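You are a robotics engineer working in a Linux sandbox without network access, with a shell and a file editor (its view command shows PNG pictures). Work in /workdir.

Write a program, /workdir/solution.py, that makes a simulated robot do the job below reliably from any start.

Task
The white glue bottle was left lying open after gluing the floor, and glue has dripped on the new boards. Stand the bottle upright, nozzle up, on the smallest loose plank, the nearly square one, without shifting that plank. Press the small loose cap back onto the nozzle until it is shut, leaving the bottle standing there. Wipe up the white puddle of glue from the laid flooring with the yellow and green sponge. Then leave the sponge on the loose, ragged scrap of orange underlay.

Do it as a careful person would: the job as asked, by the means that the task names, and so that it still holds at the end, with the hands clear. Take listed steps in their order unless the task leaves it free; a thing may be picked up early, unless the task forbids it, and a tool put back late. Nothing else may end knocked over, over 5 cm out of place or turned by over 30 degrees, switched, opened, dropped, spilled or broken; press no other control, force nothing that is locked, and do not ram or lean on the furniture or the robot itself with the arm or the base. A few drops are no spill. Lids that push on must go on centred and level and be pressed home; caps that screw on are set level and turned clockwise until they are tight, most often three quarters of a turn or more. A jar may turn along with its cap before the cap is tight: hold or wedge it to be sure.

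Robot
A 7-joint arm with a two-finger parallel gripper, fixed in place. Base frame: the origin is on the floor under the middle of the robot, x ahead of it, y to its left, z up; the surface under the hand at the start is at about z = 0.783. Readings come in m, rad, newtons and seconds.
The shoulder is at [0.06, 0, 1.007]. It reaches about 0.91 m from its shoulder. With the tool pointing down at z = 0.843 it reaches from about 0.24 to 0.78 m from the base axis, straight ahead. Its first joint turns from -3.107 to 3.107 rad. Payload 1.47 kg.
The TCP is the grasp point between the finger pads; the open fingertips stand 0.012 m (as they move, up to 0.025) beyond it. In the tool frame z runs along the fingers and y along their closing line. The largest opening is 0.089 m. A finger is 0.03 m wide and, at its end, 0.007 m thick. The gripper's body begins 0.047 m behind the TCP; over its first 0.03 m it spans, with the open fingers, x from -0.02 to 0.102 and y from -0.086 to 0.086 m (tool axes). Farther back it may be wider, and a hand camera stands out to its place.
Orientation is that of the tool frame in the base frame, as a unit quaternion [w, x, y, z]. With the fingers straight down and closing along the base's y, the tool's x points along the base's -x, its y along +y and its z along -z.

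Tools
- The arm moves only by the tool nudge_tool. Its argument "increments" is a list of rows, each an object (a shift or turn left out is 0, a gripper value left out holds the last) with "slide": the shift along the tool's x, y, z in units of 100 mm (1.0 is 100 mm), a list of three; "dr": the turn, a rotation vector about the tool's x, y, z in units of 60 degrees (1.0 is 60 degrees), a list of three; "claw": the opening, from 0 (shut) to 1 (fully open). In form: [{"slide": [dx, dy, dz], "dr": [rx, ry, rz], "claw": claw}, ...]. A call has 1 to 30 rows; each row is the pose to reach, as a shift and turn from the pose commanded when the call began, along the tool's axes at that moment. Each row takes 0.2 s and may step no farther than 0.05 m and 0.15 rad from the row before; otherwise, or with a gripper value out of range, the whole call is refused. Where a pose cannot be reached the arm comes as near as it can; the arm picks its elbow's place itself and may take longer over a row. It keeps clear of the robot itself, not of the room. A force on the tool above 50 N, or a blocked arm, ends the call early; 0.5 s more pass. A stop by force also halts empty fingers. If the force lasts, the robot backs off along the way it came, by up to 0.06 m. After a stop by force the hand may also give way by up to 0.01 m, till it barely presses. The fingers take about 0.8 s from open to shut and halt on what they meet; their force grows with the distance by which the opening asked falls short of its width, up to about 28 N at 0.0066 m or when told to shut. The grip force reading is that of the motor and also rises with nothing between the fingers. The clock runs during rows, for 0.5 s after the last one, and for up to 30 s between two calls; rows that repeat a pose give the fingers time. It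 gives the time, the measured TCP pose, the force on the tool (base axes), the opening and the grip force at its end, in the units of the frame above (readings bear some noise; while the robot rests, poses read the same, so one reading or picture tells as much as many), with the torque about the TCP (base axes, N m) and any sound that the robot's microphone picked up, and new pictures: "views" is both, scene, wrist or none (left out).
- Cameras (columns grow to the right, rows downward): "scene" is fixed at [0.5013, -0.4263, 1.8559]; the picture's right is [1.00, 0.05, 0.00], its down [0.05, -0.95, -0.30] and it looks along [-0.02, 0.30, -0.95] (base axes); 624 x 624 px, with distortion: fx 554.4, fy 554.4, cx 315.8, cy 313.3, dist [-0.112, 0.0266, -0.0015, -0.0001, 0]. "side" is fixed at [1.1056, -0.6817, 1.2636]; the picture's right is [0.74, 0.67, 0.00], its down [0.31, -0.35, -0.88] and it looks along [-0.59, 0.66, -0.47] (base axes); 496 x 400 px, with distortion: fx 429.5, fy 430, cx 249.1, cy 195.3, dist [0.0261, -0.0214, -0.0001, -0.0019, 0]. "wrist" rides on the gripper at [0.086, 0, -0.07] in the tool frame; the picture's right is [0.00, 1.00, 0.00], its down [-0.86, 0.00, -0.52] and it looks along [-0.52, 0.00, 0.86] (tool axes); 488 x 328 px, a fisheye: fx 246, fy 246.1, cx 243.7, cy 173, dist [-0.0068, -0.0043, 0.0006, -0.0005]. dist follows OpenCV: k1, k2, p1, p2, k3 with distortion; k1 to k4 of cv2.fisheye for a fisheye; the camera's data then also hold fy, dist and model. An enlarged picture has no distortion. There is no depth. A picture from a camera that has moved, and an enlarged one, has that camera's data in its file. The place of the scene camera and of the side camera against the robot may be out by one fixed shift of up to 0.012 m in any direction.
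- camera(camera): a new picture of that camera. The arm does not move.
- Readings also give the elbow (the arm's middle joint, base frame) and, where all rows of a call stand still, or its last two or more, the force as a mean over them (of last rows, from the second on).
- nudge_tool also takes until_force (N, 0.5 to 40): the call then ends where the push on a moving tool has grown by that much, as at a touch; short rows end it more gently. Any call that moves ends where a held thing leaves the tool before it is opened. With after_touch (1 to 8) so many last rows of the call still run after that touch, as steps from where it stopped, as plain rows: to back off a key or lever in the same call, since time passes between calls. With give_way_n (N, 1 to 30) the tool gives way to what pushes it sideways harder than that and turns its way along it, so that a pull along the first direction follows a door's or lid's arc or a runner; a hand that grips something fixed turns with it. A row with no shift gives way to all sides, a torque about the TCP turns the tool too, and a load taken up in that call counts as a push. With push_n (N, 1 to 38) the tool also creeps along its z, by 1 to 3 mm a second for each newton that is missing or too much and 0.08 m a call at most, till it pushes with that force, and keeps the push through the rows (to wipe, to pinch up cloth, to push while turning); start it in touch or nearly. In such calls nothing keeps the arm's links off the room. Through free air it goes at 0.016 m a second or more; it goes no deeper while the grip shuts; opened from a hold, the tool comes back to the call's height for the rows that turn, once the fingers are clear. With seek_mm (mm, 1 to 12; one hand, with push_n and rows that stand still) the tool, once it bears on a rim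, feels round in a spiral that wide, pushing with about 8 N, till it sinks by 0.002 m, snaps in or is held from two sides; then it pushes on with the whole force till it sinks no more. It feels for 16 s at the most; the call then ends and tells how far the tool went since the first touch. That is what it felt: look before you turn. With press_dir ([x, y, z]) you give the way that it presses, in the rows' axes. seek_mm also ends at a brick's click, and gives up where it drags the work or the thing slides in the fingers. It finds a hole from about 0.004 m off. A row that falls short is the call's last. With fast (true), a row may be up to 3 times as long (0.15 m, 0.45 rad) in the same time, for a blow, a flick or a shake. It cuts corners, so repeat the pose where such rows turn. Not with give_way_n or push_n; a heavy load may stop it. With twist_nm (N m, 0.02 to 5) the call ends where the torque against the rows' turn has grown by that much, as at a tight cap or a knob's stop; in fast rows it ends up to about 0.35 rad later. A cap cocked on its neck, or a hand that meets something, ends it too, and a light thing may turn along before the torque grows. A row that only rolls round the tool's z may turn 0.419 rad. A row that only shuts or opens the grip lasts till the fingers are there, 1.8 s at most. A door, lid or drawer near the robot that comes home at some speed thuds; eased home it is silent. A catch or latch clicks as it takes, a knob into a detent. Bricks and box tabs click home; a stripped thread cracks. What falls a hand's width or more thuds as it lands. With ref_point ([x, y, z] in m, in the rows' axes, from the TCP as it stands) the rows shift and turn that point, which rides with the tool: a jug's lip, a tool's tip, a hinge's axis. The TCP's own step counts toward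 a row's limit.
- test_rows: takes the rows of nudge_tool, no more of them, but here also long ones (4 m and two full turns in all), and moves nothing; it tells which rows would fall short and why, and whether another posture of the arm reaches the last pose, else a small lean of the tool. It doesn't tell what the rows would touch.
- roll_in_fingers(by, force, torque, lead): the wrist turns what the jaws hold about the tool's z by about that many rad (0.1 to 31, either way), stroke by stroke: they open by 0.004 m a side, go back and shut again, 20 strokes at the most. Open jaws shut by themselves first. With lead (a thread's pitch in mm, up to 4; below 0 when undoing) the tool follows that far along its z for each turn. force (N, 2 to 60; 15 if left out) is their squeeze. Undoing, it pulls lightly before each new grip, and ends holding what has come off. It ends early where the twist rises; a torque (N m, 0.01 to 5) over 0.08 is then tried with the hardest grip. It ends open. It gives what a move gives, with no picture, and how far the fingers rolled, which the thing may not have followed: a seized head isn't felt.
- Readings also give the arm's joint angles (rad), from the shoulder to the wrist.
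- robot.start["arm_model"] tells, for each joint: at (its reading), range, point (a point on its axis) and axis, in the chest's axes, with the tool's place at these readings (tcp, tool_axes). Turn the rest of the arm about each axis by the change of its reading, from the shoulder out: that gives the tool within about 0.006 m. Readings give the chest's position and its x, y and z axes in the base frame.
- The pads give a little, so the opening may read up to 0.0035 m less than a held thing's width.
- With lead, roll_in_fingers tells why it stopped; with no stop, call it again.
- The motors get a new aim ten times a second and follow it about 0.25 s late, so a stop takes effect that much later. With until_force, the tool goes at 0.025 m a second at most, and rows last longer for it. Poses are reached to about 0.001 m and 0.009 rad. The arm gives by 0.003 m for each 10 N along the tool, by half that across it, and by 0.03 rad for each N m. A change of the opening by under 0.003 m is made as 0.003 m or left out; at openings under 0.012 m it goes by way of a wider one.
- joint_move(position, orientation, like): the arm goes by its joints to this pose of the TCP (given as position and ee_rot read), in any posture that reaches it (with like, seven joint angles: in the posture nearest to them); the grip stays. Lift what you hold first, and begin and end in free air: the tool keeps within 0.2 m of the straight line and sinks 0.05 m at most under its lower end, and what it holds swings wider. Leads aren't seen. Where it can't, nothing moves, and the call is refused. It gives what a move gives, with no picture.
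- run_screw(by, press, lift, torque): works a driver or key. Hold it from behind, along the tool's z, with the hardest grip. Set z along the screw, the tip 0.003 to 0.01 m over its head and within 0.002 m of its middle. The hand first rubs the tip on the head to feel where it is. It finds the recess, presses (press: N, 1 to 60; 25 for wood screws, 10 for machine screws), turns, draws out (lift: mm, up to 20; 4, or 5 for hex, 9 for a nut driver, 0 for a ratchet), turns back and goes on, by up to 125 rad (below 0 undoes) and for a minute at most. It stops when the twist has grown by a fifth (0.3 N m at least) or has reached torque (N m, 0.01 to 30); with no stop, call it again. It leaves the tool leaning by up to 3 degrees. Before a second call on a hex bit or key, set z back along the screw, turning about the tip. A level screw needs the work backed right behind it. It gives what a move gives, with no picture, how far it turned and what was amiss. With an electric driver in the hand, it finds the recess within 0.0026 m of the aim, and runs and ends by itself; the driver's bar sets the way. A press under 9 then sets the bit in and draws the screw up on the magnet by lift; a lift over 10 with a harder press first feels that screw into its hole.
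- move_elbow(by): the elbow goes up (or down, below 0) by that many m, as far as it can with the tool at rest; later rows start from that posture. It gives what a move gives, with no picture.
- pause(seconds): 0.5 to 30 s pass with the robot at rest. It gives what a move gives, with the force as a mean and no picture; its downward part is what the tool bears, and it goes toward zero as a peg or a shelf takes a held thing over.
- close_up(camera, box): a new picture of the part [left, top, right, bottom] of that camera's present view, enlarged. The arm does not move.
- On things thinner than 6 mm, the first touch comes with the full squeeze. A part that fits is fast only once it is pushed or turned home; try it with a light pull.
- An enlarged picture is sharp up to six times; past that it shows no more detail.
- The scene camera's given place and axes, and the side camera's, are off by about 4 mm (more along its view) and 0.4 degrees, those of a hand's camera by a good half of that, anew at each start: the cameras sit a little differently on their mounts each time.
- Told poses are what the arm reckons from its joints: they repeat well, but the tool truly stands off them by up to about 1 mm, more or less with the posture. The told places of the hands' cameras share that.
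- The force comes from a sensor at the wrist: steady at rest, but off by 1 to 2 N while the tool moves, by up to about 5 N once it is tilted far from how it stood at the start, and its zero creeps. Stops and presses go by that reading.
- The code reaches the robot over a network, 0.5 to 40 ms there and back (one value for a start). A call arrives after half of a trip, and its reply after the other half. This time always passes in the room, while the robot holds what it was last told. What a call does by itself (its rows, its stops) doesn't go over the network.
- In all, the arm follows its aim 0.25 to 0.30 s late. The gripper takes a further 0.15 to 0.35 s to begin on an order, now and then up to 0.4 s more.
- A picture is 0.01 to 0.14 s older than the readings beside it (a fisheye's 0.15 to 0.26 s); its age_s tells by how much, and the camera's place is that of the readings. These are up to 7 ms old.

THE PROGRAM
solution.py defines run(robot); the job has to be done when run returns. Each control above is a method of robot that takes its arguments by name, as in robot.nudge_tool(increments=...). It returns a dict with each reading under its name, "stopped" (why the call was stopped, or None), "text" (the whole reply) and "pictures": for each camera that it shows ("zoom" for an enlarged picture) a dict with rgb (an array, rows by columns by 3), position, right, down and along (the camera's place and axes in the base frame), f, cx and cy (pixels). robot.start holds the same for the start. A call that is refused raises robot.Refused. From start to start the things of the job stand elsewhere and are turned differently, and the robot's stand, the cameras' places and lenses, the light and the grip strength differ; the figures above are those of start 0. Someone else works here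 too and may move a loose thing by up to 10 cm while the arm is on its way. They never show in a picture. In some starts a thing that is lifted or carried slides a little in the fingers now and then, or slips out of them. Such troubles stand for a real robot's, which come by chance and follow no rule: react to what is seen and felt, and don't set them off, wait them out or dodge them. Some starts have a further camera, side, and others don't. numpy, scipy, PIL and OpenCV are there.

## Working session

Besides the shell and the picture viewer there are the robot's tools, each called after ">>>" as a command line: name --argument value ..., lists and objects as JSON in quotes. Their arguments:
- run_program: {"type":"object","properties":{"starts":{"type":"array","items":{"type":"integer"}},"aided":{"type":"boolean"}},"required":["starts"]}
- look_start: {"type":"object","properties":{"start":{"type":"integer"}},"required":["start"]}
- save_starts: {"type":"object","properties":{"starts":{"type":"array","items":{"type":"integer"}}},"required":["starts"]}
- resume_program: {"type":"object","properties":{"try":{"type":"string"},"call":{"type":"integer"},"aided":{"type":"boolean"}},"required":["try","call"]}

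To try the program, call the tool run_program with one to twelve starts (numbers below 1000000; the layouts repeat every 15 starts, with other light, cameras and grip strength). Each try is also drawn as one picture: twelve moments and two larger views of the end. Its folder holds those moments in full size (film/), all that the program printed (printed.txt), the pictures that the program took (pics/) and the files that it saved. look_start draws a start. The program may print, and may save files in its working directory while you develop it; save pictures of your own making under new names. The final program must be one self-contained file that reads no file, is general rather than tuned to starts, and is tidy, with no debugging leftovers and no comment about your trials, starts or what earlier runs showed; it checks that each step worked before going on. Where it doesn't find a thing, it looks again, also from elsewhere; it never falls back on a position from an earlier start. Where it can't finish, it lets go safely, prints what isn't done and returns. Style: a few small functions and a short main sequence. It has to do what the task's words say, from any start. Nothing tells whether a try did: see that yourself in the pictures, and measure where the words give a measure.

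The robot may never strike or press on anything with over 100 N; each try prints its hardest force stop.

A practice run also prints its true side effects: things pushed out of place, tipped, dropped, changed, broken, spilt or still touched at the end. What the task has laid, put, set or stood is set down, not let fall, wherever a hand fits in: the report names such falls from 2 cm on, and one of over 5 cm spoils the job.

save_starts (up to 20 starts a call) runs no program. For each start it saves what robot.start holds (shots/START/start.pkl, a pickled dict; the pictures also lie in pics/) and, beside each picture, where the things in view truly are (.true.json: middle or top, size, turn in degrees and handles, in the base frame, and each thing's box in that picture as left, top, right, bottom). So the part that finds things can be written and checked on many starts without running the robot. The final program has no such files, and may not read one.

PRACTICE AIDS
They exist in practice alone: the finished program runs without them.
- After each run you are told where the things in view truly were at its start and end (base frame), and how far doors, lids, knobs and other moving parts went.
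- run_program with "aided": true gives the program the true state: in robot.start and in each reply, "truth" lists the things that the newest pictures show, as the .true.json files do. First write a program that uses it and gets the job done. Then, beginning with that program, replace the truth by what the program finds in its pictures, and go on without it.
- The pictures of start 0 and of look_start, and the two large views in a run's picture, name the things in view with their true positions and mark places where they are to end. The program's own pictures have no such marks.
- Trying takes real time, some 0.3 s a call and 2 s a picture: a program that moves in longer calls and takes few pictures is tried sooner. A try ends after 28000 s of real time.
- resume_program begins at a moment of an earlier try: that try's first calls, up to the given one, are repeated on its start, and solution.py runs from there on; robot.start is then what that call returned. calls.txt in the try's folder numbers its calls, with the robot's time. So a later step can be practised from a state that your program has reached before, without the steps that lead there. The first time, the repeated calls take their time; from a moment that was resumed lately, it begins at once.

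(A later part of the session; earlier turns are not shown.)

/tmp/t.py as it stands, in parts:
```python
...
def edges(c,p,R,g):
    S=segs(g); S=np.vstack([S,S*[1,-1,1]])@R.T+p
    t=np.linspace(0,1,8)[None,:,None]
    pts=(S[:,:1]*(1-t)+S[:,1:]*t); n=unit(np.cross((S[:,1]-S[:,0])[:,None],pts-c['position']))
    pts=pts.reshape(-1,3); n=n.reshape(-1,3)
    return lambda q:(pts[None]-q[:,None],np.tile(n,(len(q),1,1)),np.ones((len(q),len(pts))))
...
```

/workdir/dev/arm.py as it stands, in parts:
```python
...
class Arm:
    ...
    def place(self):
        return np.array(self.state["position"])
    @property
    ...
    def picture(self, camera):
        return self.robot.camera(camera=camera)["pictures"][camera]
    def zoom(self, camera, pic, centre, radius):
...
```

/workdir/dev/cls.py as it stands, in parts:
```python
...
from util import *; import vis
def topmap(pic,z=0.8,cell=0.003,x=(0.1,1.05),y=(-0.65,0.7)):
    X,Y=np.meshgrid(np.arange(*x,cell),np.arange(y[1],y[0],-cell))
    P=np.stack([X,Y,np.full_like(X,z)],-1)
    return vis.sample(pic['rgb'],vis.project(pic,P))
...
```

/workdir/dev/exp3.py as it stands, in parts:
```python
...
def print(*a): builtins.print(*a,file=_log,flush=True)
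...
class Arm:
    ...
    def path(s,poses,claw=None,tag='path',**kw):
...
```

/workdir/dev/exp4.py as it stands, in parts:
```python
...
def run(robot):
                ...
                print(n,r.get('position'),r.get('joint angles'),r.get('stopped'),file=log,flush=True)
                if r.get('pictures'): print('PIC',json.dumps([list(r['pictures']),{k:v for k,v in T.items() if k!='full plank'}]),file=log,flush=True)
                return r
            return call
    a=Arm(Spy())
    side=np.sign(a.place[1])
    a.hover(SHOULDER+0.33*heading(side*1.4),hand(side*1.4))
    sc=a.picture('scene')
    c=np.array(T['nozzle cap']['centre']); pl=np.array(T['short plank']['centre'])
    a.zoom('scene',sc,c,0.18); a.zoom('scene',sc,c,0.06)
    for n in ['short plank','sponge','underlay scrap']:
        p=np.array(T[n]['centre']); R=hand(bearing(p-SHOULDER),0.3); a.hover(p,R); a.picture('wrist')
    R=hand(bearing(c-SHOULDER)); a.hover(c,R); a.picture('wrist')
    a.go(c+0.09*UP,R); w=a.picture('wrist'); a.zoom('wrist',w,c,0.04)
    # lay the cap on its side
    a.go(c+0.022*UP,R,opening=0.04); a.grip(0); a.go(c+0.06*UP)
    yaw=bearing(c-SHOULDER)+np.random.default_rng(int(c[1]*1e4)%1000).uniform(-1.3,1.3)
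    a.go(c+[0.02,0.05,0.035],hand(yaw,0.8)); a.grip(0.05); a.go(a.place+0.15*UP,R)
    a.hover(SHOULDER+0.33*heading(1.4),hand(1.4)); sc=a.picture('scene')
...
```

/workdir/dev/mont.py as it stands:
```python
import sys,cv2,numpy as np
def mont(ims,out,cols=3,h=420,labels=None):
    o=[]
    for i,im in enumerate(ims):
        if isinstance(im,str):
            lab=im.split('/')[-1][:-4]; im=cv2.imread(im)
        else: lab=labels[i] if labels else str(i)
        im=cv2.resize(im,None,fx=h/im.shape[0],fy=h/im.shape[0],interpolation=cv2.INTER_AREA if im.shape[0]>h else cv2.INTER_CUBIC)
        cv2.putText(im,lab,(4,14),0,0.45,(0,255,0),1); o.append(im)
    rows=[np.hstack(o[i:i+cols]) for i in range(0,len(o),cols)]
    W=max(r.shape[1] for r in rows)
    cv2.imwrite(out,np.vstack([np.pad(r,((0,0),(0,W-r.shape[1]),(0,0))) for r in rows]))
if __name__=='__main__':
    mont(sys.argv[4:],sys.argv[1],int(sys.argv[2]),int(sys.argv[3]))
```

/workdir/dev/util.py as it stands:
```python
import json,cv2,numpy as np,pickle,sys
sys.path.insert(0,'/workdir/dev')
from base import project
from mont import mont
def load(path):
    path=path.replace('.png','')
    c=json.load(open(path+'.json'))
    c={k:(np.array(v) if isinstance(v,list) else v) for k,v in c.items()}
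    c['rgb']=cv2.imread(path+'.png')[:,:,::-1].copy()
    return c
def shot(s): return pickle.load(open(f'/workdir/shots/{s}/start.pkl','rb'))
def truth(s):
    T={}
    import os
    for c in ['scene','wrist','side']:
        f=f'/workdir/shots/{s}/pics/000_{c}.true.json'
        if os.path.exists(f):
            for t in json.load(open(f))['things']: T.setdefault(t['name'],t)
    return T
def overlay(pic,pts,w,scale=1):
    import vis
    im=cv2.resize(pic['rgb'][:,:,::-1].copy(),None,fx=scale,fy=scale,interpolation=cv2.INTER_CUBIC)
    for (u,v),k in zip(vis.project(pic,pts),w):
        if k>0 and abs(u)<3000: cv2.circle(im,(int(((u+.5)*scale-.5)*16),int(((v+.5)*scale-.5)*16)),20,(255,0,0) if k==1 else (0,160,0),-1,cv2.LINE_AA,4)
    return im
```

View /workdir/pics/m.png

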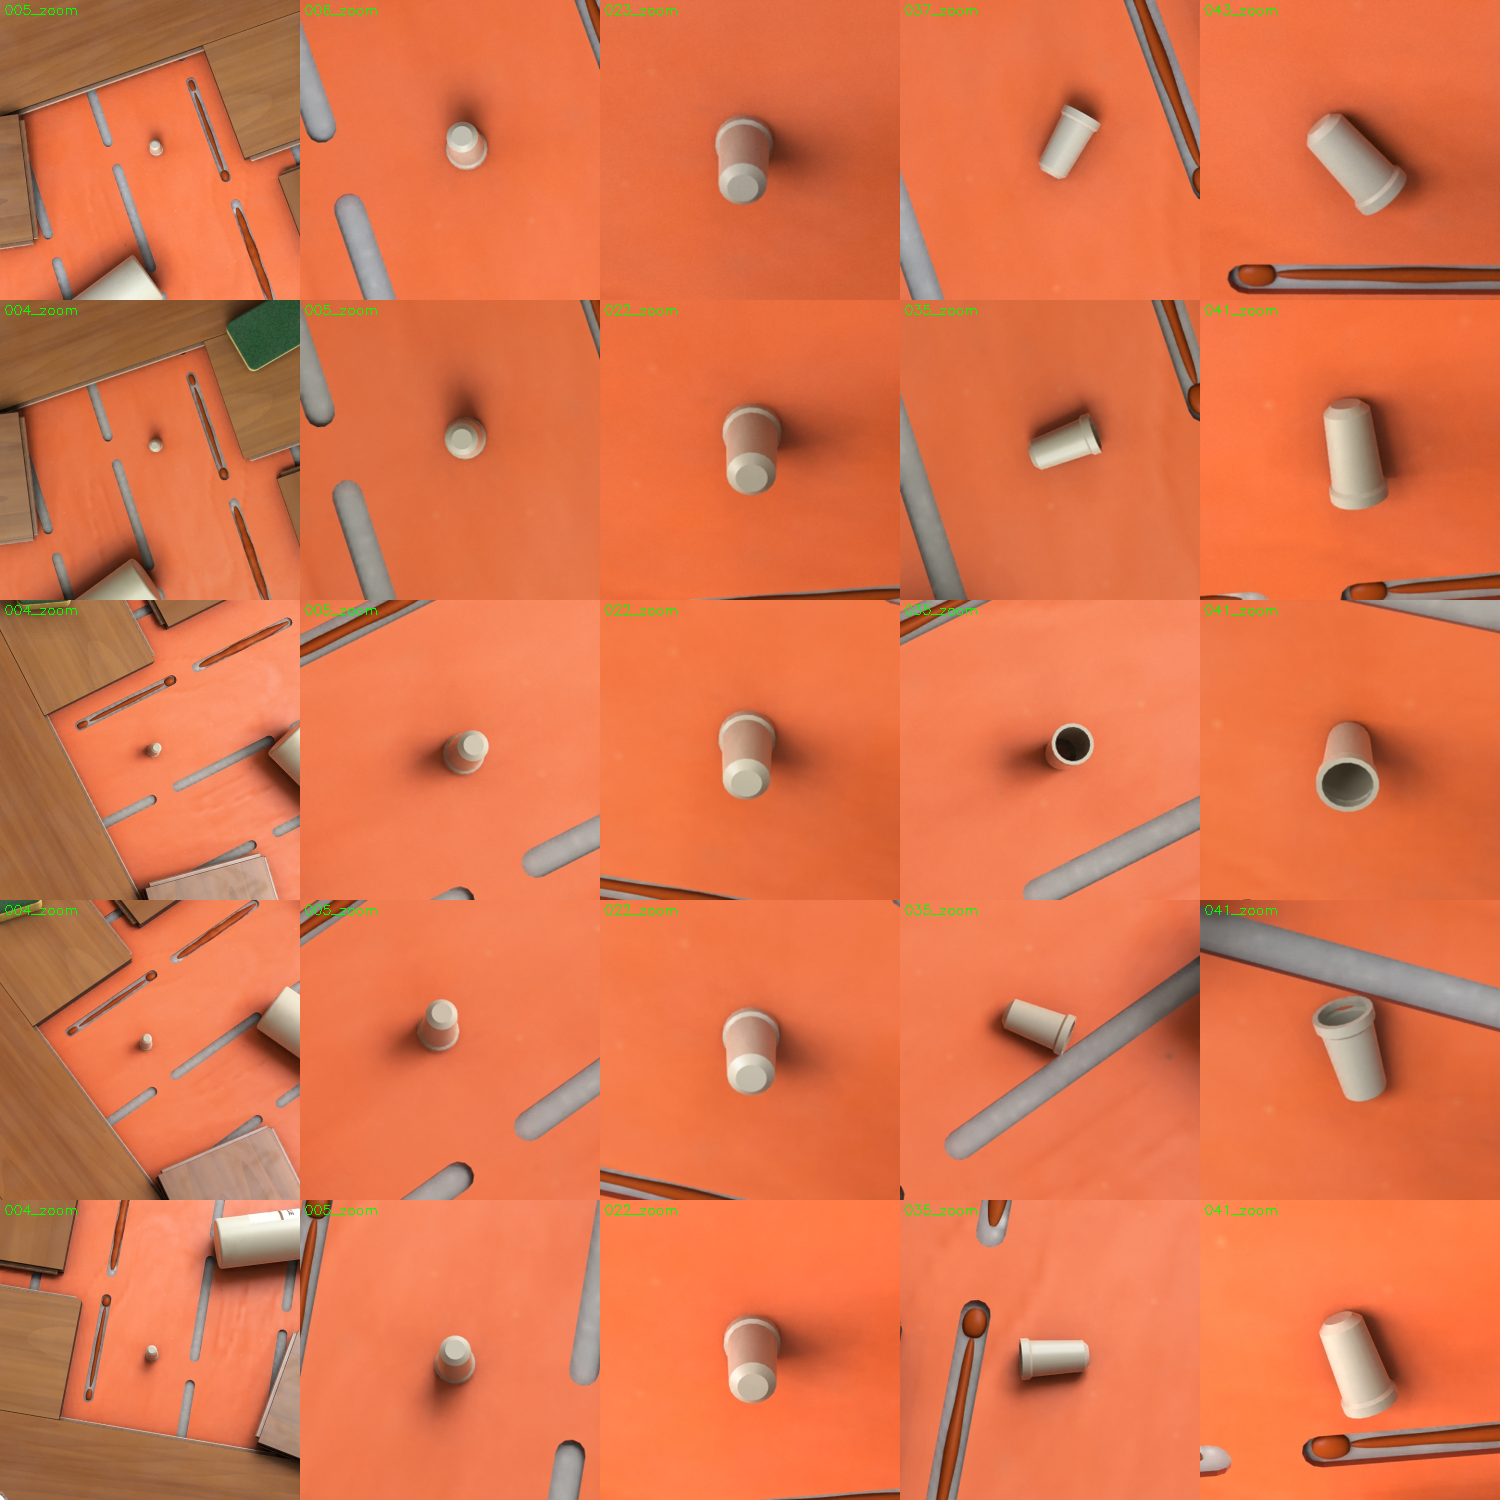

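View /workdir/pics/m2.png

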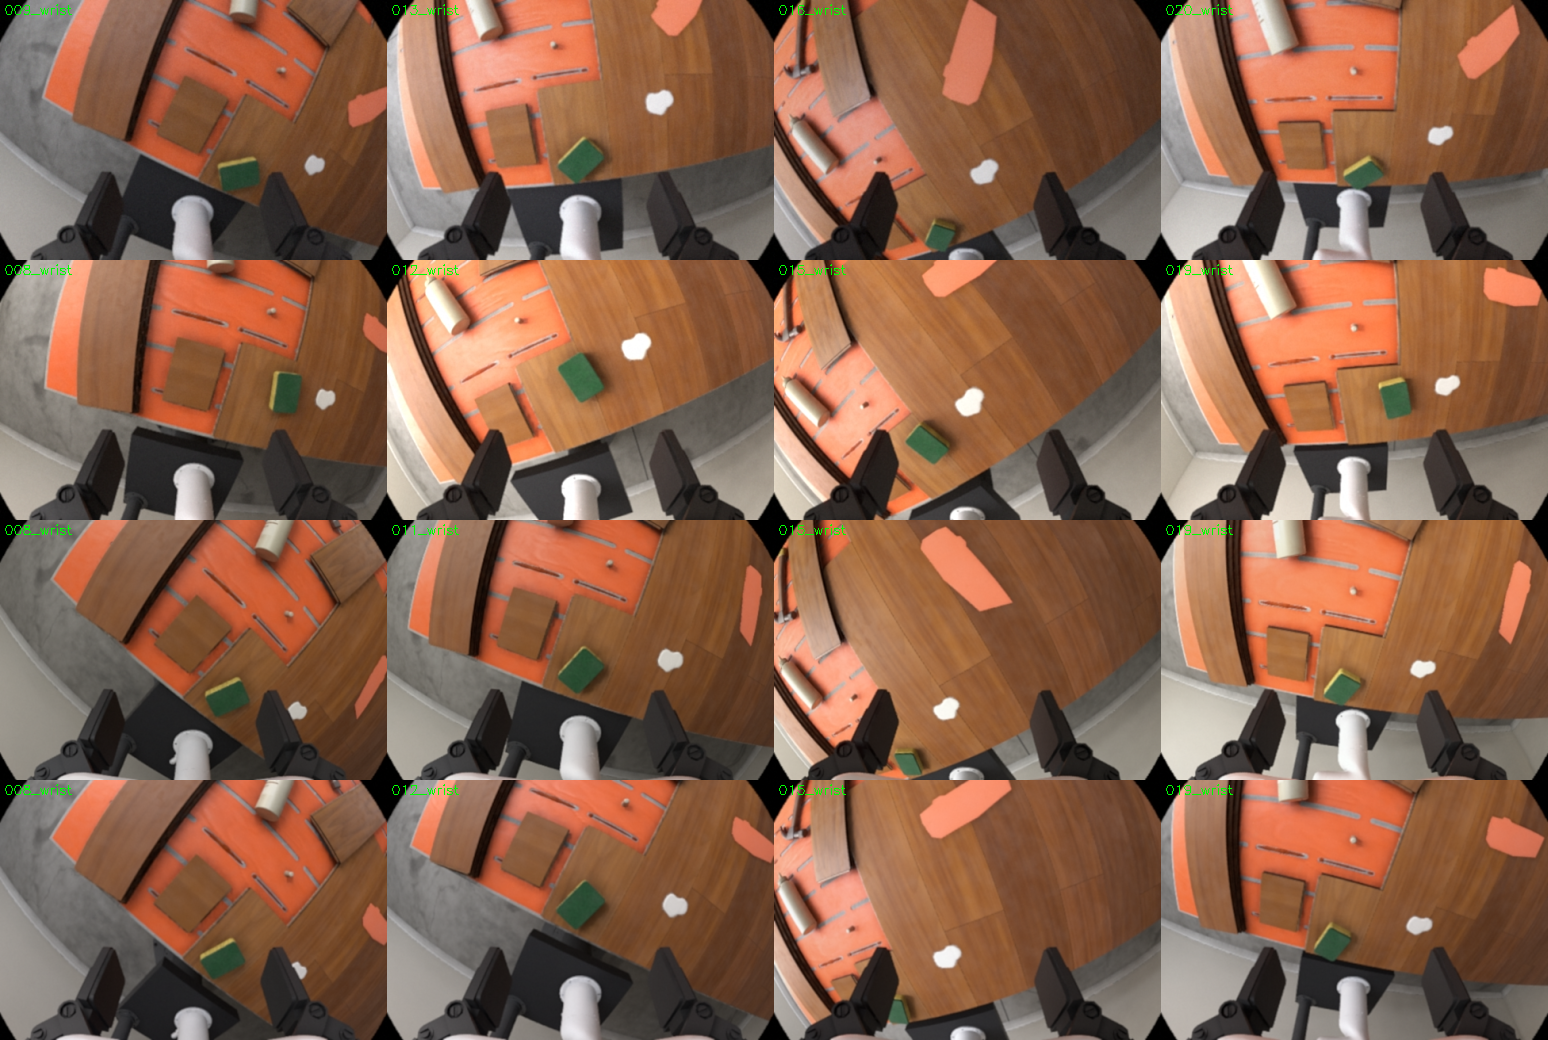

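```bash
cd /workdir; cat > dev/p1_geometry.py <<'E'
"""Stand the glue bottle on the short plank, cap it, wipe up the glue and put the sponge away."""
from collections import namedtuple
from itertools import product

import cv2
import numpy as np
from scipy import ndimage
from scipy.spatial.transform import Rotation

EAST, NORTH, UP = np.eye(3)
SHOULDER = np.array([0.06, 0.0, 1.007])
UNDERLAY, BOARDS = 0.783, 0.798  # heights of the two working levels
HIGH = 1.15  # a hand at this height clears the standing bottle
OPEN = 0.089

# Outlines of the round things: (distance along the axis from the foot, radius).
BOTTLE = np.array([(0, 0), (0, .028), (.003, .0305), (.168, .0305), (.175, .0275), (.186, .018),
                   (.1865, .0198), (.2055, .0198), (.206, .011), (.209, .0085), (.213, .0066),
                   (.238, .0028), (.238, 0)])
CAP = np.array([(0, 0), (0, .007), (0, .0085), (.003, .0085), (.0036, .0074), (.025, .0062),
                (.027, .004), (.027, 0)])

Patch = namedtuple("Patch", "score middle yaw")
Solid = namedtuple("Solid", "score foot axis")


class Trouble(Exception):
    """A step went wrong; another try may mend it."""


# ---------------------------------------------------------------- geometry

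def norm(v):
    return np.linalg.norm(v, axis=-1)


def unit(v):
    return v / norm(v)[..., None]


def at(point, z):
    return np.array([point[0], point[1], z])


def apart(a, b):
    return norm((a - b)[..., :2])


def heading(angle):
    return np.stack([np.cos(angle), np.sin(angle), np.zeros_like(angle)], -1)


def bearing(v):
    return np.arctan2(v[1], v[0])


def wrap(angle):
    return (angle + np.pi) % (2 * np.pi) - np.pi


def turn(vector):
    return Rotation.from_rotvec(vector).as_matrix()


E
cat > dev/p2_vision.py <<'E'
# ---------------------------------------------------------------- pictures

def project(pic, points):
    """Pixels (column, row) of base-frame points; far outside for those out of the lens's field."""
    d = points - pic["position"]
    x, y, z = d @ pic["right"], d @ pic["down"], d @ pic["along"]
    k = pic.get("dist")
    if pic.get("model") == "fisheye":
        r = np.hypot(x, y) + 1e-12
        t = np.arctan2(r, z)
        scale = t * np.polyval([*k[::-1], 1], t * t) / r
        a, b, seen = x * scale, y * scale, t < 1.0
    else:
        a, b = x / np.maximum(z, 1e-6), y / np.maximum(z, 1e-6)
        r2 = a * a + b * b
        seen = r2 < 1.5
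        if k is not None:
            g = np.polyval([k[4], k[1], k[0], 1], r2)
            a, b = (a * g + 2 * k[2] * a * b + k[3] * (r2 + 2 * a * a),
                    b * g + 2 * k[3] * a * b + k[2] * (r2 + 2 * b * b))
    pixels = np.stack([pic["cx"] + pic["f"] * a, pic["cy"] + pic.get("fy", pic["f"]) * b], -1)
    return np.where(seen[..., None], pixels, -1e4).astype(np.float32)


class Plan:
    """A picture redrawn to scale from above at height z, with its colours sorted."""

    def __init__(self, pic, z, middle=(0.55, 0.0), reach=(0.5, 0.8), cell=0.0025):
        x, y = (np.arange(m - r, m + r, cell) for m, r in zip(middle, np.resize(reach, 2)))
        self.cell = cell
        self.points = np.stack([*np.meshgrid(x, y), np.full((len(y), len(x)), z)], -1)
        rgb = cv2.remap(pic["rgb"].astype(np.float32), project(pic, self.points), None, cv2.INTER_LINEAR)
        r, g, b = np.moveaxis(cv2.GaussianBlur(rgb, (0, 0), 0.7) + 1, -1, 0)
        self.seen = r > 5
        light = np.median(r[self.seen]) if self.seen.any() else 255
        self.green = (g > 1.2 * r) & (g > 1.15 * b) & (g > 20)
        self.pale = (g > 0.82 * r) & (g > 0.7 * light) & (b > 0.6 * g) & ~self.green
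        self.orange = r - 2 * g + b > 0.09 * r + 16
        self.wood = (g < 0.82 * r) & (r > 50) & ~self.orange
        self.paleness = np.clip((g / r - 0.65) / 0.25, 0, 1) * self.seen

    def match(self, inside, around, length, width, gap=0.004):
        """The rectangle best filled by one mask and best ringed by another."""
        half = int((np.hypot(length, width) / 2 + gap + 0.025) / self.cell)
        x, y = np.meshgrid(*2 * [np.arange(-half, half + 1) * self.cell])
        found = []
        for yaw in np.radians(np.arange(0, 180, 5)):
            beyond = np.maximum(abs(x * np.cos(yaw) + y * np.sin(yaw)) - length / 2,
                                abs(y * np.cos(yaw) - x * np.sin(yaw)) - width / 2)
            filled, ringed = (cv2.filter2D(mask.astype(np.float32), -1, part / part.sum())
                              for mask, part in [(inside, beyond < 0),
                                                 (around, (beyond > gap) & (beyond < gap + 0.015))])
            score = filled * ringed
            found.append((score.max(), self.points[score > score.max() - 0.01].mean(0), yaw))
        scores, _, yaws = map(np.array, zip(*found))
        best = Patch(*found[scores.argmax()])
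        return best._replace(yaw=np.angle(np.exp(2j * yaws[scores > best.score - 0.01]).sum()) / 2)

    def specks(self, count):
        """The most striking small pale spots; long pale streaks are left out."""
        half = int(0.022 / self.cell)
        streaks = 0
        for step in heading(np.radians(np.arange(0, 180, 10)))[:, :2] * half:
            line = cv2.line(np.zeros((2 * half + 1,) * 2, np.uint8),
                            *(np.rint(half + side * step).astype(int) for side in (1, -1)), 1)
            streaks = np.maximum(streaks, cv2.morphologyEx(self.paleness, cv2.MORPH_OPEN, line))
        score = cv2.GaussianBlur(self.paleness - streaks, (0, 0), 0.004 / self.cell)
        score *= ndimage.uniform_filter((self.wood | self.orange) * 1.0, 4 * half) > 0.5
        peaks = (score == ndimage.maximum_filter(score, half)) & (score > 0.08)
        return self.points[peaks][np.argsort(-score[peaks])[:count]]


def outline(shape, eye, foot, axis):
    """Points, cross directions and visibility of the edges of a round thing, for many poses."""
    foot, axis = foot[:, None], axis[:, None]
    high = np.sum((eye - foot) * axis, -1)
    aside = eye - foot - high[..., None] * axis
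    far, front = norm(aside), unit(aside)
    steps = np.diff(shape, axis=0)
    slopes, ends = np.arctan2(-steps[:, 1], steps[:, 0]), np.r_[0, np.cumsum(norm(steps))]
    pitch = ends[-1] / 40

    along = np.arange(pitch / 2, ends[-1], pitch).repeat(2)
    sides = np.column_stack([np.interp(along, ends, column) for column in shape.T])
    slope = slopes[np.searchsorted(ends, along) - 1]
    grazing = (sides[:, 1] - np.tan(slope) * (high - sides[:, 0])) / far
    side_angles = np.arccos(grazing.clip(-1, 1)) * np.resize([1, -1], len(along))

    sharp = (np.diff(slopes) > 0.6) | (np.diff(slopes) == 0)
    counts = np.maximum(8, 2 * np.pi * shape[1:-1][sharp, 1] / pitch).astype(int)
    rings = shape[1:-1][sharp].repeat(counts, 0)
    ring_angles = np.concatenate([(np.arange(n) + 0.5) * 2 * np.pi / n for n in counts])

    s, r = np.vstack([sides, rings]).T
    angle = np.hstack([side_angles, np.tile(ring_angles, (len(foot), 1))])
    out = np.cos(angle)[..., None] * front + np.sin(angle)[..., None] * np.cross(axis, front)
    points = foot + s[:, None] * axis + r[:, None] * out
    across = np.concatenate([np.cos(slope)[:, None] * out[:, :len(along)] + np.sin(slope)[:, None] * axis,
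                             unit(np.cross(np.cross(axis, out), eye - points))[:, len(along):]], 1)
    visible = np.hstack([abs(grazing) < 1, np.ones((len(foot), len(rings)), bool)])
    for t in pitch * np.array([0.5, 2, 5, 10]) / np.hypot(high, far).mean():
        radius = np.hypot((1 - t) * r * np.cos(angle) + t * far, (1 - t) * r * np.sin(angle))
        visible &= radius > np.interp(s + t * (high - s), *shape.T) - 1e-5
    return points, across, visible


def align(pic, edges, count, gaps):
    """The score and the `count` parameters, each about -1 to 1, whose edges best match the picture."""
    rng = np.random.default_rng(0)
    best, cov = np.zeros(count), np.eye(count)
    pixel = norm(edges(best[None])[0].mean((0, 1)) - pic["position"]) / pic["f"]
    for gap in np.maximum(gaps, 1.2 * pixel):
        image = cv2.GaussianBlur(pic["rgb"], (0, 0), 0.6 * gap / pixel).astype(np.float32)
        for _ in range(5):
            trials = np.vstack([best, rng.multivariate_normal(best, cov, 30 * count)])
            points, across, visible = edges(trials)
            one, other = (project(pic, points + side * gap * across) for side in (1, -1))
            change = norm(np.subtract(*(cv2.remap(image, p, None, cv2.INTER_LINEAR) for p in (one, other))))
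            framed = np.all([(p > 0) & (p < np.array(image.shape[1::-1]) - 1) for p in (one, other)], (0, -1))
            scores = np.sum(np.where(framed, change / (change + 25), 0.3) * visible, 1) / visible.sum(1)
            elite = trials[np.argsort(-scores)[:3 * count]]
            best = elite[0]
            cov = 0.3 * cov + 0.7 * (elite - best).T @ (elite - best) / len(elite)
        cov = cov + np.eye(count) * (0.2 * gap / gaps[0]) ** 2
    return scores.max(), best


def fit(pic, shape, guess, shifts, tilts, gaps):
    """The pose of a round thing near a guess, free to move by `shifts` and to swing by `tilts`."""
    half = (shape[0, 0] + shape[-1, 0]) / 2

    def poses(values):
        axis = unit(guess.axis + values[:, len(shifts):] @ np.reshape(tilts, (-1, 3)))
        return guess.foot + half * (guess.axis - axis) + values[:, :len(shifts)] @ np.array(shifts), axis

    score, best = align(pic, lambda values: outline(shape, pic["position"], *poses(values)),
                        len(shifts) + len(tilts), gaps)
    return Solid(score, *(part[0] for part in poses(best[None])))


E
cat > dev/t_find.py <<'E'
import sys,time; sys.path.insert(0,'/workdir/dev')
from util import load,shot,truth
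exec(open('/workdir/dev/p1_geometry.py').read()+open('/workdir/dev/p2_vision.py').read())
np.set_printoptions(precision=3,suppress=True,linewidth=200)
for s in range(int(sys.argv[1]),int(sys.argv[2])):
    pic=shot(s)['pictures']['scene']; T=truth(s); t=time.time()
    if 'short plank' not in T: continue
    pl=np.array(T['short plank']['centre'])
    P=Plan(pic,BOARDS); out=''
    def rep(n,m,c): return f' {n} {m.score:.2f} {apart(m.middle,np.array(c))*1000:3.0f} {np.degrees(m.yaw):4.0f}|'
    out+=rep('pl',P.match(P.wood,P.orange,.15,.112),pl)
    out+=rep('bo',P.match(P.pale,~P.pale&P.seen,.2,.05,0.01),pl+[.36,.037,0])
    out+=rep('pu',P.match(P.pale,P.wood,.055,.04,.018),pl+[.037,-.365,0])
    out+=rep('sc',P.match(P.orange,P.wood,.2,.07,.015),T['underlay scrap']['centre'])
    if 'sponge' in T: out+=rep('sp',P.match(P.green,~P.green,.09,.062,0),T['sponge']['centre'])
    t1=time.time()
    sp=P.specks(30); d=apart(sp,pl+[.202,-.137,0]); 
    print(s,out,'cap rank',np.argmin(d),int(d.min()*1000),len(sp),f'{t1-t:.1f} {time.time()-t1:.1f}')
E
python dev/t_find.py 0 30
```

```text
0  pl 0.96   7    0| bo 0.92  25   15| pu 1.00   8  -78| sc 0.93  18  -45| sp 0.93  23  -50| cap rank 3 13 25 7.6 0.0
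1  pl 0.95   7    0| bo 0.92  25   15| pu 1.00   6  -80| sc 0.93  12   18| sp 0.90  22   78| cap rank 2 11 30 6.1 0.0
2  pl 0.95   3    0| bo 0.91  14   15| pu 0.99   5   90| sc 0.91 417    0| sp 0.94  11   12| cap rank 3 3 23 6.8 0.0
3  pl 0.88   6    0| bo 0.93  15   18| pu 1.00   7  -80| sc 0.93  16   32| sp 0.93  12  -70| cap rank 1 7 18 7.5 0.0
4  pl 0.97   6    0| bo 0.93   9   15| pu 1.00   8  -78| sc 0.91 387  -53| sp 0.94  15   55| cap rank 3 5 23 7.1 0.0
5  pl 0.96   5    0| bo 0.94  18   15| pu 1.00   4  -78| sc 0.89  13    7| sp 0.93  18  -20| cap rank 1 7 23 6.3 0.0
6  pl 0.96   8    0| bo 0.93  21   15| pu 1.00   1  -75| sc 0.93 357  -38| sp 0.93  23  -18| cap rank 2 11 22 6.5 0.0
7  pl 0.96   3    0| bo 0.93  13   15| pu 1.00  11  -78| sc 0.91  10  -45| sp 0.92   2  -32| cap rank 2 5 20 6.2 0.0
8  pl 0.89   5    0| bo 0.94  10   15| pu 1.00   5  -80| sc 0.95  13   28| sp 0.93  10   90| cap rank 2 2 24 6.7 0.0
9  pl 0.95  11    0| bo 0.93   5   15| pu 0.96  19  -63| sc 0.93  12  -15| sp 0.29  10   45| cap rank 2 10 20 7.5 0.0
10  pl 0.96   9    0| bo 0.93  20   18| pu 1.00  16  -80| sc 0.90  30  -48| sp 0.94   3   60| cap rank 1 12 21 7.5 0.0
11  pl 0.97   5    0| bo 0.93  12   15| pu 1.00   4  -75| sc 0.90   7   38| sp 0.93  17   75| cap rank 2 5 26 7.4 0.0
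12  pl 0.89  13    0| bo 0.94   7   15| pu 1.00  15  -80| sc 0.93 461    0| sp 0.92  19  -83| cap rank 2 12 23 7.4 0.0
13  pl 0.96  16    0| bo 0.93  24   15| pu 1.00  10  -78| sc 0.93   4  -48| sp 0.91  29  -30| cap rank 1 17 17 6.4 0.0
14  pl 0.95  13    0| bo 0.92  32   15| pu 1.00  16  -80| sc 0.92   5  -32| sp 0.89  11   60| cap rank 2 16 20 8.2 0.0
15  pl 0.96   6    0| bo 0.93   6   18| pu 0.62  14  -83| sc 0.93  20  -45| sp 0.91  16  -50| cap rank 2 5 19 7.4 0.0
16  pl 0.79   7    0| bo 0.91  16   18| pu 1.00  13  -75| sc 0.91 517   10| sp 0.69   2   83| cap rank 4 9 21 7.8 0.0
17  pl 0.86   5    0| bo 0.93   2   15| pu 1.00   4  -78| sc 0.94  19   90| sp 0.90   9   10| cap rank 2 5 23 7.5 0.0
18  pl 0.96  11    0| bo 0.90   5   15| pu 0.99  16  -72| sc 0.90  13   30| sp 0.95   7  -70| cap rank 3 9 27 7.4 0.0
19  pl 0.97   9    0| bo 0.93  18   15| pu 1.00   5  -78| sc 0.90 391  -53| sp 0.95  23   55| cap rank 1 9 25 7.4 0.0
20  pl 0.91   9    0| bo 0.94  18   15| pu 1.00   7  -78| sc 0.90  15    7| sp 0.93  17  -20| cap rank 1 7 24 7.3 0.0
21  pl 0.86  16    0| bo 0.93  25   15| pu 1.00  10  -78| sc 0.89  27  -75| sp 0.94  33  -20| cap rank 2 15 26 7.9 0.0
22  pl 0.97   9    0| bo 0.94  21   15| pu 1.00   6  -78| sc 0.93  22  -45| sp 0.92  21  -32| cap rank 1 10 16 8.8 0.0
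23  pl 0.94  10    0| bo 0.93  17   15| pu 1.00   3  -75| sc 0.93  17   19| sp 0.97  16   90| cap rank 3 9 21 8.3 0.0
24  pl 0.96   3    0| bo 0.93  11   15| pu 1.00   1  -75| sc 0.93   7  -13| sp 0.93  16   45| cap rank 2 4 24 8.2 0.0
25  pl 0.96   2    0| bo 0.93  10   15| pu 1.00   7  -78| sc 0.93  14  -48| sp 0.92  10   60| cap rank 2 0 22 7.6 0.0
26  pl 0.96  12    0| bo 0.91  28   15| pu 1.00  12  -76| sc 0.91  24   38| sp 0.93  19   75| cap rank 5 15 23 8.0 0.0
27  pl 0.94   3    0| bo 0.93  10   15| pu 1.00   4  -72| sc 0.93 465    0| sp 0.09  16  -78| cap rank 2 2 23 8.4 0.0
28  pl 0.97   7    0| bo 0.92   9   18| pu 0.67   9  -88| sc 0.93 410    0| sp 0.53  27   60| cap rank 3 5 21 8.2 0.0
29  pl 0.96   7    0| bo 0.92   6   18| pu 1.00  11  -78| sc 0.92  23  -32| sp 0.89  25   60| cap rank 0 7 15 8.3 0.0
```

```bash
cd /workdir; python - <<'E'
import re
s=open('dev/p2_vision.py').read()
a=s.index('    def match('); b=s.index('    def specks(')
s=s[:a]+'''    def match(self, inside, around, length, width, gap):
        """The rectangle best filled by one mask and, past a gap, best ringed by another."""
        half = int((np.hypot(length, width) / 2 + gap + 0.025) / self.cell)
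        x, y = np.meshgrid(*2 * [np.arange(-half, half + 1) * self.cell])
        yaws, scores = np.radians(np.arange(0, 180, 5)), []
        for yaw in yaws:
            beyond = np.maximum(abs(x * np.cos(yaw) + y * np.sin(yaw)) - length / 2,
                                abs(y * np.cos(yaw) - x * np.sin(yaw)) - width / 2)
            ring = (beyond > gap) & (beyond < gap + 0.015)
            scores.append(share(inside, beyond < 0) * share(around, ring))
        scores = np.array(scores)
        peak = self.points.reshape(-1, 3)[scores.max(0).argmax()]
        turns, rows, columns = np.nonzero((scores > scores.max() - 0.01) & (apart(self.points, peak) < 0.03))
        return Patch(scores.max(), self.points[rows, columns].mean(0), np.angle(np.exp(2j * yaws[turns]).sum()) / 2)

'''+s[b:]
s=s.replace('''class Plan:''','''def share(mask, window):
    """How much of a window, centred on each cell in turn, the mask fills."""
    return cv2.filter2D(mask.astype(np.float32), -1, window / window.sum(), borderType=cv2.BORDER_CONSTANT)


class Plan:''').replace('cell=0.0025','cell=0.003')
s+='''def resting(pic, shape, middle, postures, gaps):
    """The best fit of a round thing at rest near `middle`; postures are (axis, height of its middle)."""
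    half = shape[-1, 0] / 2
    sight = middle - pic["position"]
    fits = []
    for axis, z in postures:
        guess = Solid(0, middle + sight * (z - middle[2]) / sight[2] - half * axis, axis)
        tilts = [0.3 * np.cross(UP, axis)] if abs(axis[2]) < 0.5 else []
        fits.append(fit(pic, shape, guess, 2.5 * gaps[0] * np.array([EAST, NORTH]), tilts, gaps))
    return max(fits, key=lambda solid: solid.score)


'''
open('dev/p2_vision.py','w').write(s)
E
cat > dev/t_cap.py <<'E'
import sys,time,glob,json; sys.path.insert(0,'/workdir/dev')
from util import load,shot,truth,overlay,mont
exec(open('/workdir/dev/p1_geometry.py').read()+open('/workdir/dev/p2_vision.py').read())
np.set_printoptions(precision=4,suppress=True,linewidth=200)
ims=[]
for s in [15,16,17,18,19,20,21,25]:
    f=sorted(glob.glob(f'/workdir/runs/011_start{s}/pics/*_zoom.png'))
    L=[json.loads(l[4:]) for l in open(f'/workdir/runs/011_start{s}/log.txt') if l.startswith('PIC')]
    L=[t for k,t in L if k==['zoom']]
    for i in [1,2,4,5]:
        pic=load(f[i]); t=L[i]['nozzle cap']; c=np.array(t['centre']); t0=time.time()
        post=[(UP,UNDERLAY+.0135),(-UP,UNDERLAY+.0135)]+[(unit(heading(a)-0.085*UP),UNDERLAY+.0073) for a in np.arange(8)*np.pi/4]
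        sp=Plan(pic,0.8,c[:2],0.04,0.001).specks(1)
        c0=sp[0] if len(sp) else c
        r=resting(pic,CAP,c0,post,[0.002,0.001,0.0004])
        print(s,i,len(sp),(c0-c)*1000,f'{r.score:.2f}',(r.foot+.0135*r.axis-c)*1000,r.axis.round(2),t['tilt'],f'{time.time()-t0:.1f}')
        p,_,v=outline(CAP,pic['position'],r.foot[None],r.axis[None]); im=overlay(pic,p[0],v[0]); 
        u,w=project(pic,r.foot+.0135*r.axis).astype(int); h=int(pic['f']*0.02/norm(c-pic['position']))
        ims.append(im[max(0,w-h):w+h,max(0,u-h):u+h])
mont(ims,'/workdir/pics/m.png',8,200)
E
python dev/t_cap.py
```

```text
15 1 1 [-5. -1.  4.] 0.72 [-5.743  -1.5333  0.5   ] [0. 0. 1.] 0 3.0
15 2 1 [-6.  3.  4.] 0.67 [-2.6902  2.2359  0.5   ] [0. 0. 1.] 0 2.8
15 4 1 [-8. -2. 10.] 0.68 [-5.5584 -1.4558  0.3   ] [ 0.75  0.66 -0.06] 95 2.7
15 5 1 [-2. -3. 10.] 0.68 [-1.741   0.2222  0.3   ] [ 0.75  0.66 -0.08] 95 2.8
16 1 1 [7. 5. 4.] 0.63 [6.2685 4.6857 0.5   ] [0. 0. 1.] 0 2.7
16 2 1 [-6. -1.  4.] 0.70 [-2.4166 -0.9797  0.5   ] [0. 0. 1.] 0 2.7
16 4 1 [ 2.  3. 10.] 0.68 [5.7196 3.981  0.3   ] [ 0.97  0.25 -0.04] 95 2.9
16 5 1 [-4. -2. 10.] 0.64 [-1.494  -1.2195  0.3   ] [ 0.96  0.26 -0.08] 95 2.9
17 1 1 [-5. -2.  4.] 0.63 [-4.8848 -2.9651  0.5   ] [0. 0. 1.] 0 2.8
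17 2 1 [-3.  1.  4.] 0.65 [0.4481 0.0189 0.5   ] [0. 0. 1.] 0 2.7
17 4 1 [-8. -2. 10.] 0.66 [-4.404  -2.6491  0.3   ] [ 1.    0.02 -0.08] 95 2.9
17 5 1 [-1.  0. 10.] 0.64 [ 1.0496 -0.5023  0.3   ] [ 1.    0.04 -0.08] 95 2.6
18 1 1 [ 7. -3.  4.] 0.68 [ 6.9603 -4.3356  0.5   ] [0. 0. 1.] 0 2.3
18 2 1 [-2.  1.  4.] 0.64 [1.2834 0.4709 0.5   ] [0. 0. 1.] 0 2.7
18 4 1 [ 5. -5. 10.] 0.65 [ 7.4734 -4.6856  0.3   ] [ 0.98  0.15 -0.08] 95 2.5
18 5 1 [-1. -1. 10.] 0.59 [ 1.2665 -0.3377  0.3   ] [ 0.99  0.15 -0.05] 95 2.6
19 1 1 [-10.   0.   4.] 0.61 [-9.3046 -1.5268  0.5   ] [0. 0. 1.] 0 3.2
19 2 1 [-2.  1.  4.] 0.67 [0.8673 0.5016 0.5   ] [0. 0. 1.] 0 2.2
19 4 1 [-12.  -3.  10.] 0.65 [-9.2567 -1.1453  0.3   ] [ 0.98  0.2  -0.07] 95 2.5
19 5 1 [-1.  0. 10.] 0.63 [2.0976 0.8964 0.3   ] [ 0.98  0.2  -0.05] 95 2.7
20 1 1 [1. 8. 4.] 0.63 [1.0291 6.4349 0.5   ] [0. 0. 1.] 0 2.8
20 2 1 [-5.  1.  4.] 0.70 [-1.7107  1.0443  0.5   ] [0. 0. 1.] 0 2.7
20 4 1 [-2. 10.  4.] 0.73 [0.8752 6.6459 0.5   ] [ 0.  0. -1.] 180 2.7
20 5 1 [-8.  0.  4.] 0.71 [-2.1384  0.6492  0.5   ] [ 0.  0. -1.] 180 2.5
21 1 1 [-14.   5.   4.] 0.63 [-13.2362   3.611    0.5   ] [0. 0. 1.] 0 2.4
21 2 1 [-3.  0.  4.] 0.72 [0.1445 0.3511 0.5   ] [0. 0. 1.] 0 3.0
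21 4 1 [-10.   3.  10.] 0.71 [-13.4115   3.0916   0.3   ] [-0.87 -0.49 -0.07] 95 3.2
21 5 1 [10.  4. 10.] 0.71 [ 0.3443 -0.5733  0.3   ] [-0.86 -0.51 -0.04] 95 3.1
25 1 1 [2. 0. 4.] 0.62 [ 1.6536 -1.993   0.5   ] [0. 0. 1.] 0 2.9
25 2 1 [-6.  1.  4.] 0.70 [-2.5219 -0.0471  0.5   ] [0. 0. 1.] 0 3.0
25 4 1 [-2. -5. 10.] 0.68 [ 1.782  -2.4845  0.3   ] [ 0.98  0.22 -0.02] 95 3.1
25 5 1 [-3. -1. 10.] 0.69 [-2.019  -0.5127  0.3   ] [ 0.97  0.23 -0.08] 95 3.2
```

View /workdir/pics/m.png

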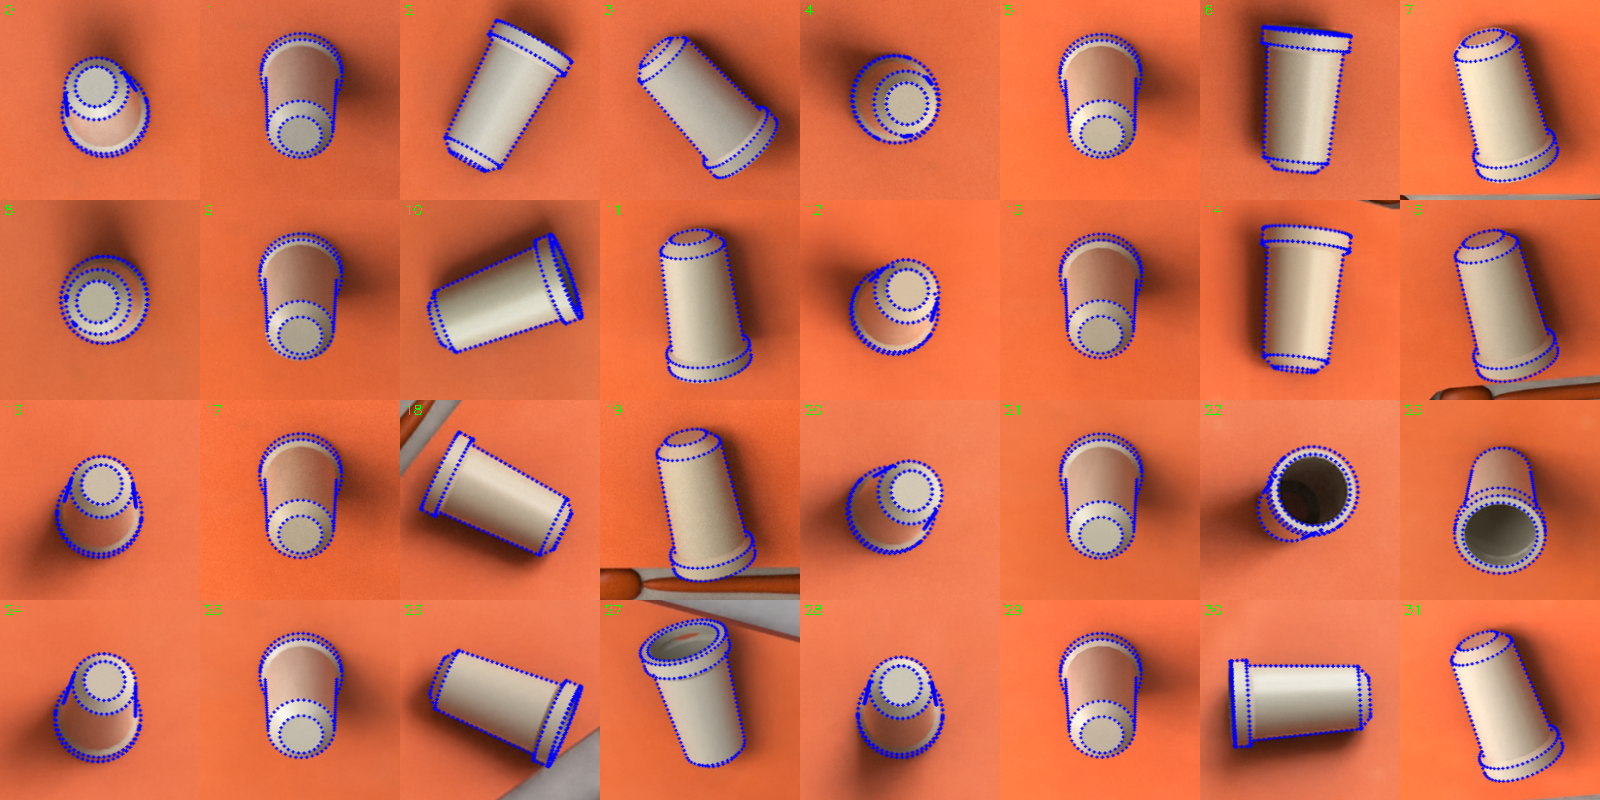

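```bash
cd /workdir; ls runs | tr '\n' ' '; d=$(ls -d runs/010_* | head -1); ls $d/pics | grep png | tr '\n' ' '; python - <<'E'
import sys,glob; sys.path.insert(0,'dev')
from util import *
ims=[]
for d in sorted(glob.glob('runs/010_*')):
    f=sorted(glob.glob(d+'/pics/*_zoom.png'))
    if len(f)>=4: ims+=f[1:4]
print(len(ims))
mont(ims[:9],'pics/m.png',3,488)
E
```

```text
002_start0 003_start0 004_start0 005_start0 006_start1 006_start14 006_start2 006_start6 006_start7 006_start9 007_start10 007_start2 007_start3 007_start4 007_start5 007_start6 007_start7 007_start8 008_start11 008_start12 008_start13 008_start14 008_start15 008_start16 008_start17 008_start18 008_start19 008_start20 008_start21 008_start22 011_start15 011_start16 011_start17 011_start18 011_start19 011_start20 011_start21 011_start22 011_start23 011_start24 011_start25 011_start26 0ls: cannot access 'runs/010_*': No such file or directory
ls: cannot access '/pics': No such file or directory
Traceback (most recent call last):
  File "<stdin>", line 8, in <module>
  File "/workdir/dev/mont.py", line 11, in mont
    W=max(r.shape[1] for r in rows)
ValueError: max() iterable argument is empty
```

View /workdir/pics/m.png

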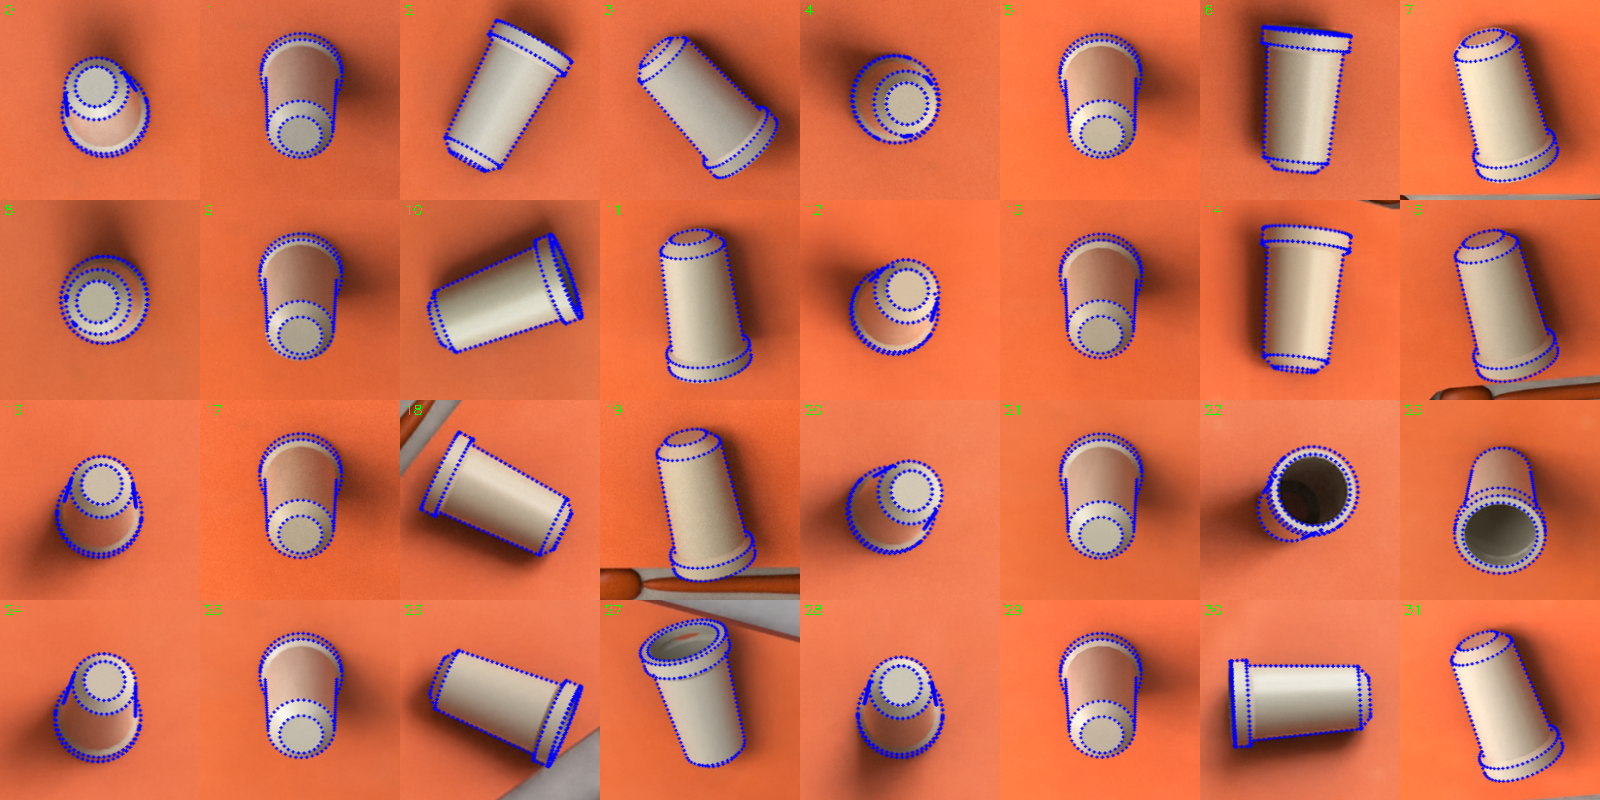

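```bash
cd /workdir; python - <<'E'
import sys,glob; sys.path.insert(0,'dev')
from util import *
ims=[]
for d in sorted(glob.glob('runs/008_*')):
    f=sorted(glob.glob(d+'/pics/*_zoom.png'))
    if len(f)>=4: ims+=f[1:4]
print(len(ims), ims[:3])
mont(ims[:6],'pics/m.png',3,488)
E
```

```text
27 ['runs/008_start11/pics/045_zoom.png', 'runs/008_start11/pics/050_zoom.png', 'runs/008_start11/pics/053_zoom.png']
```

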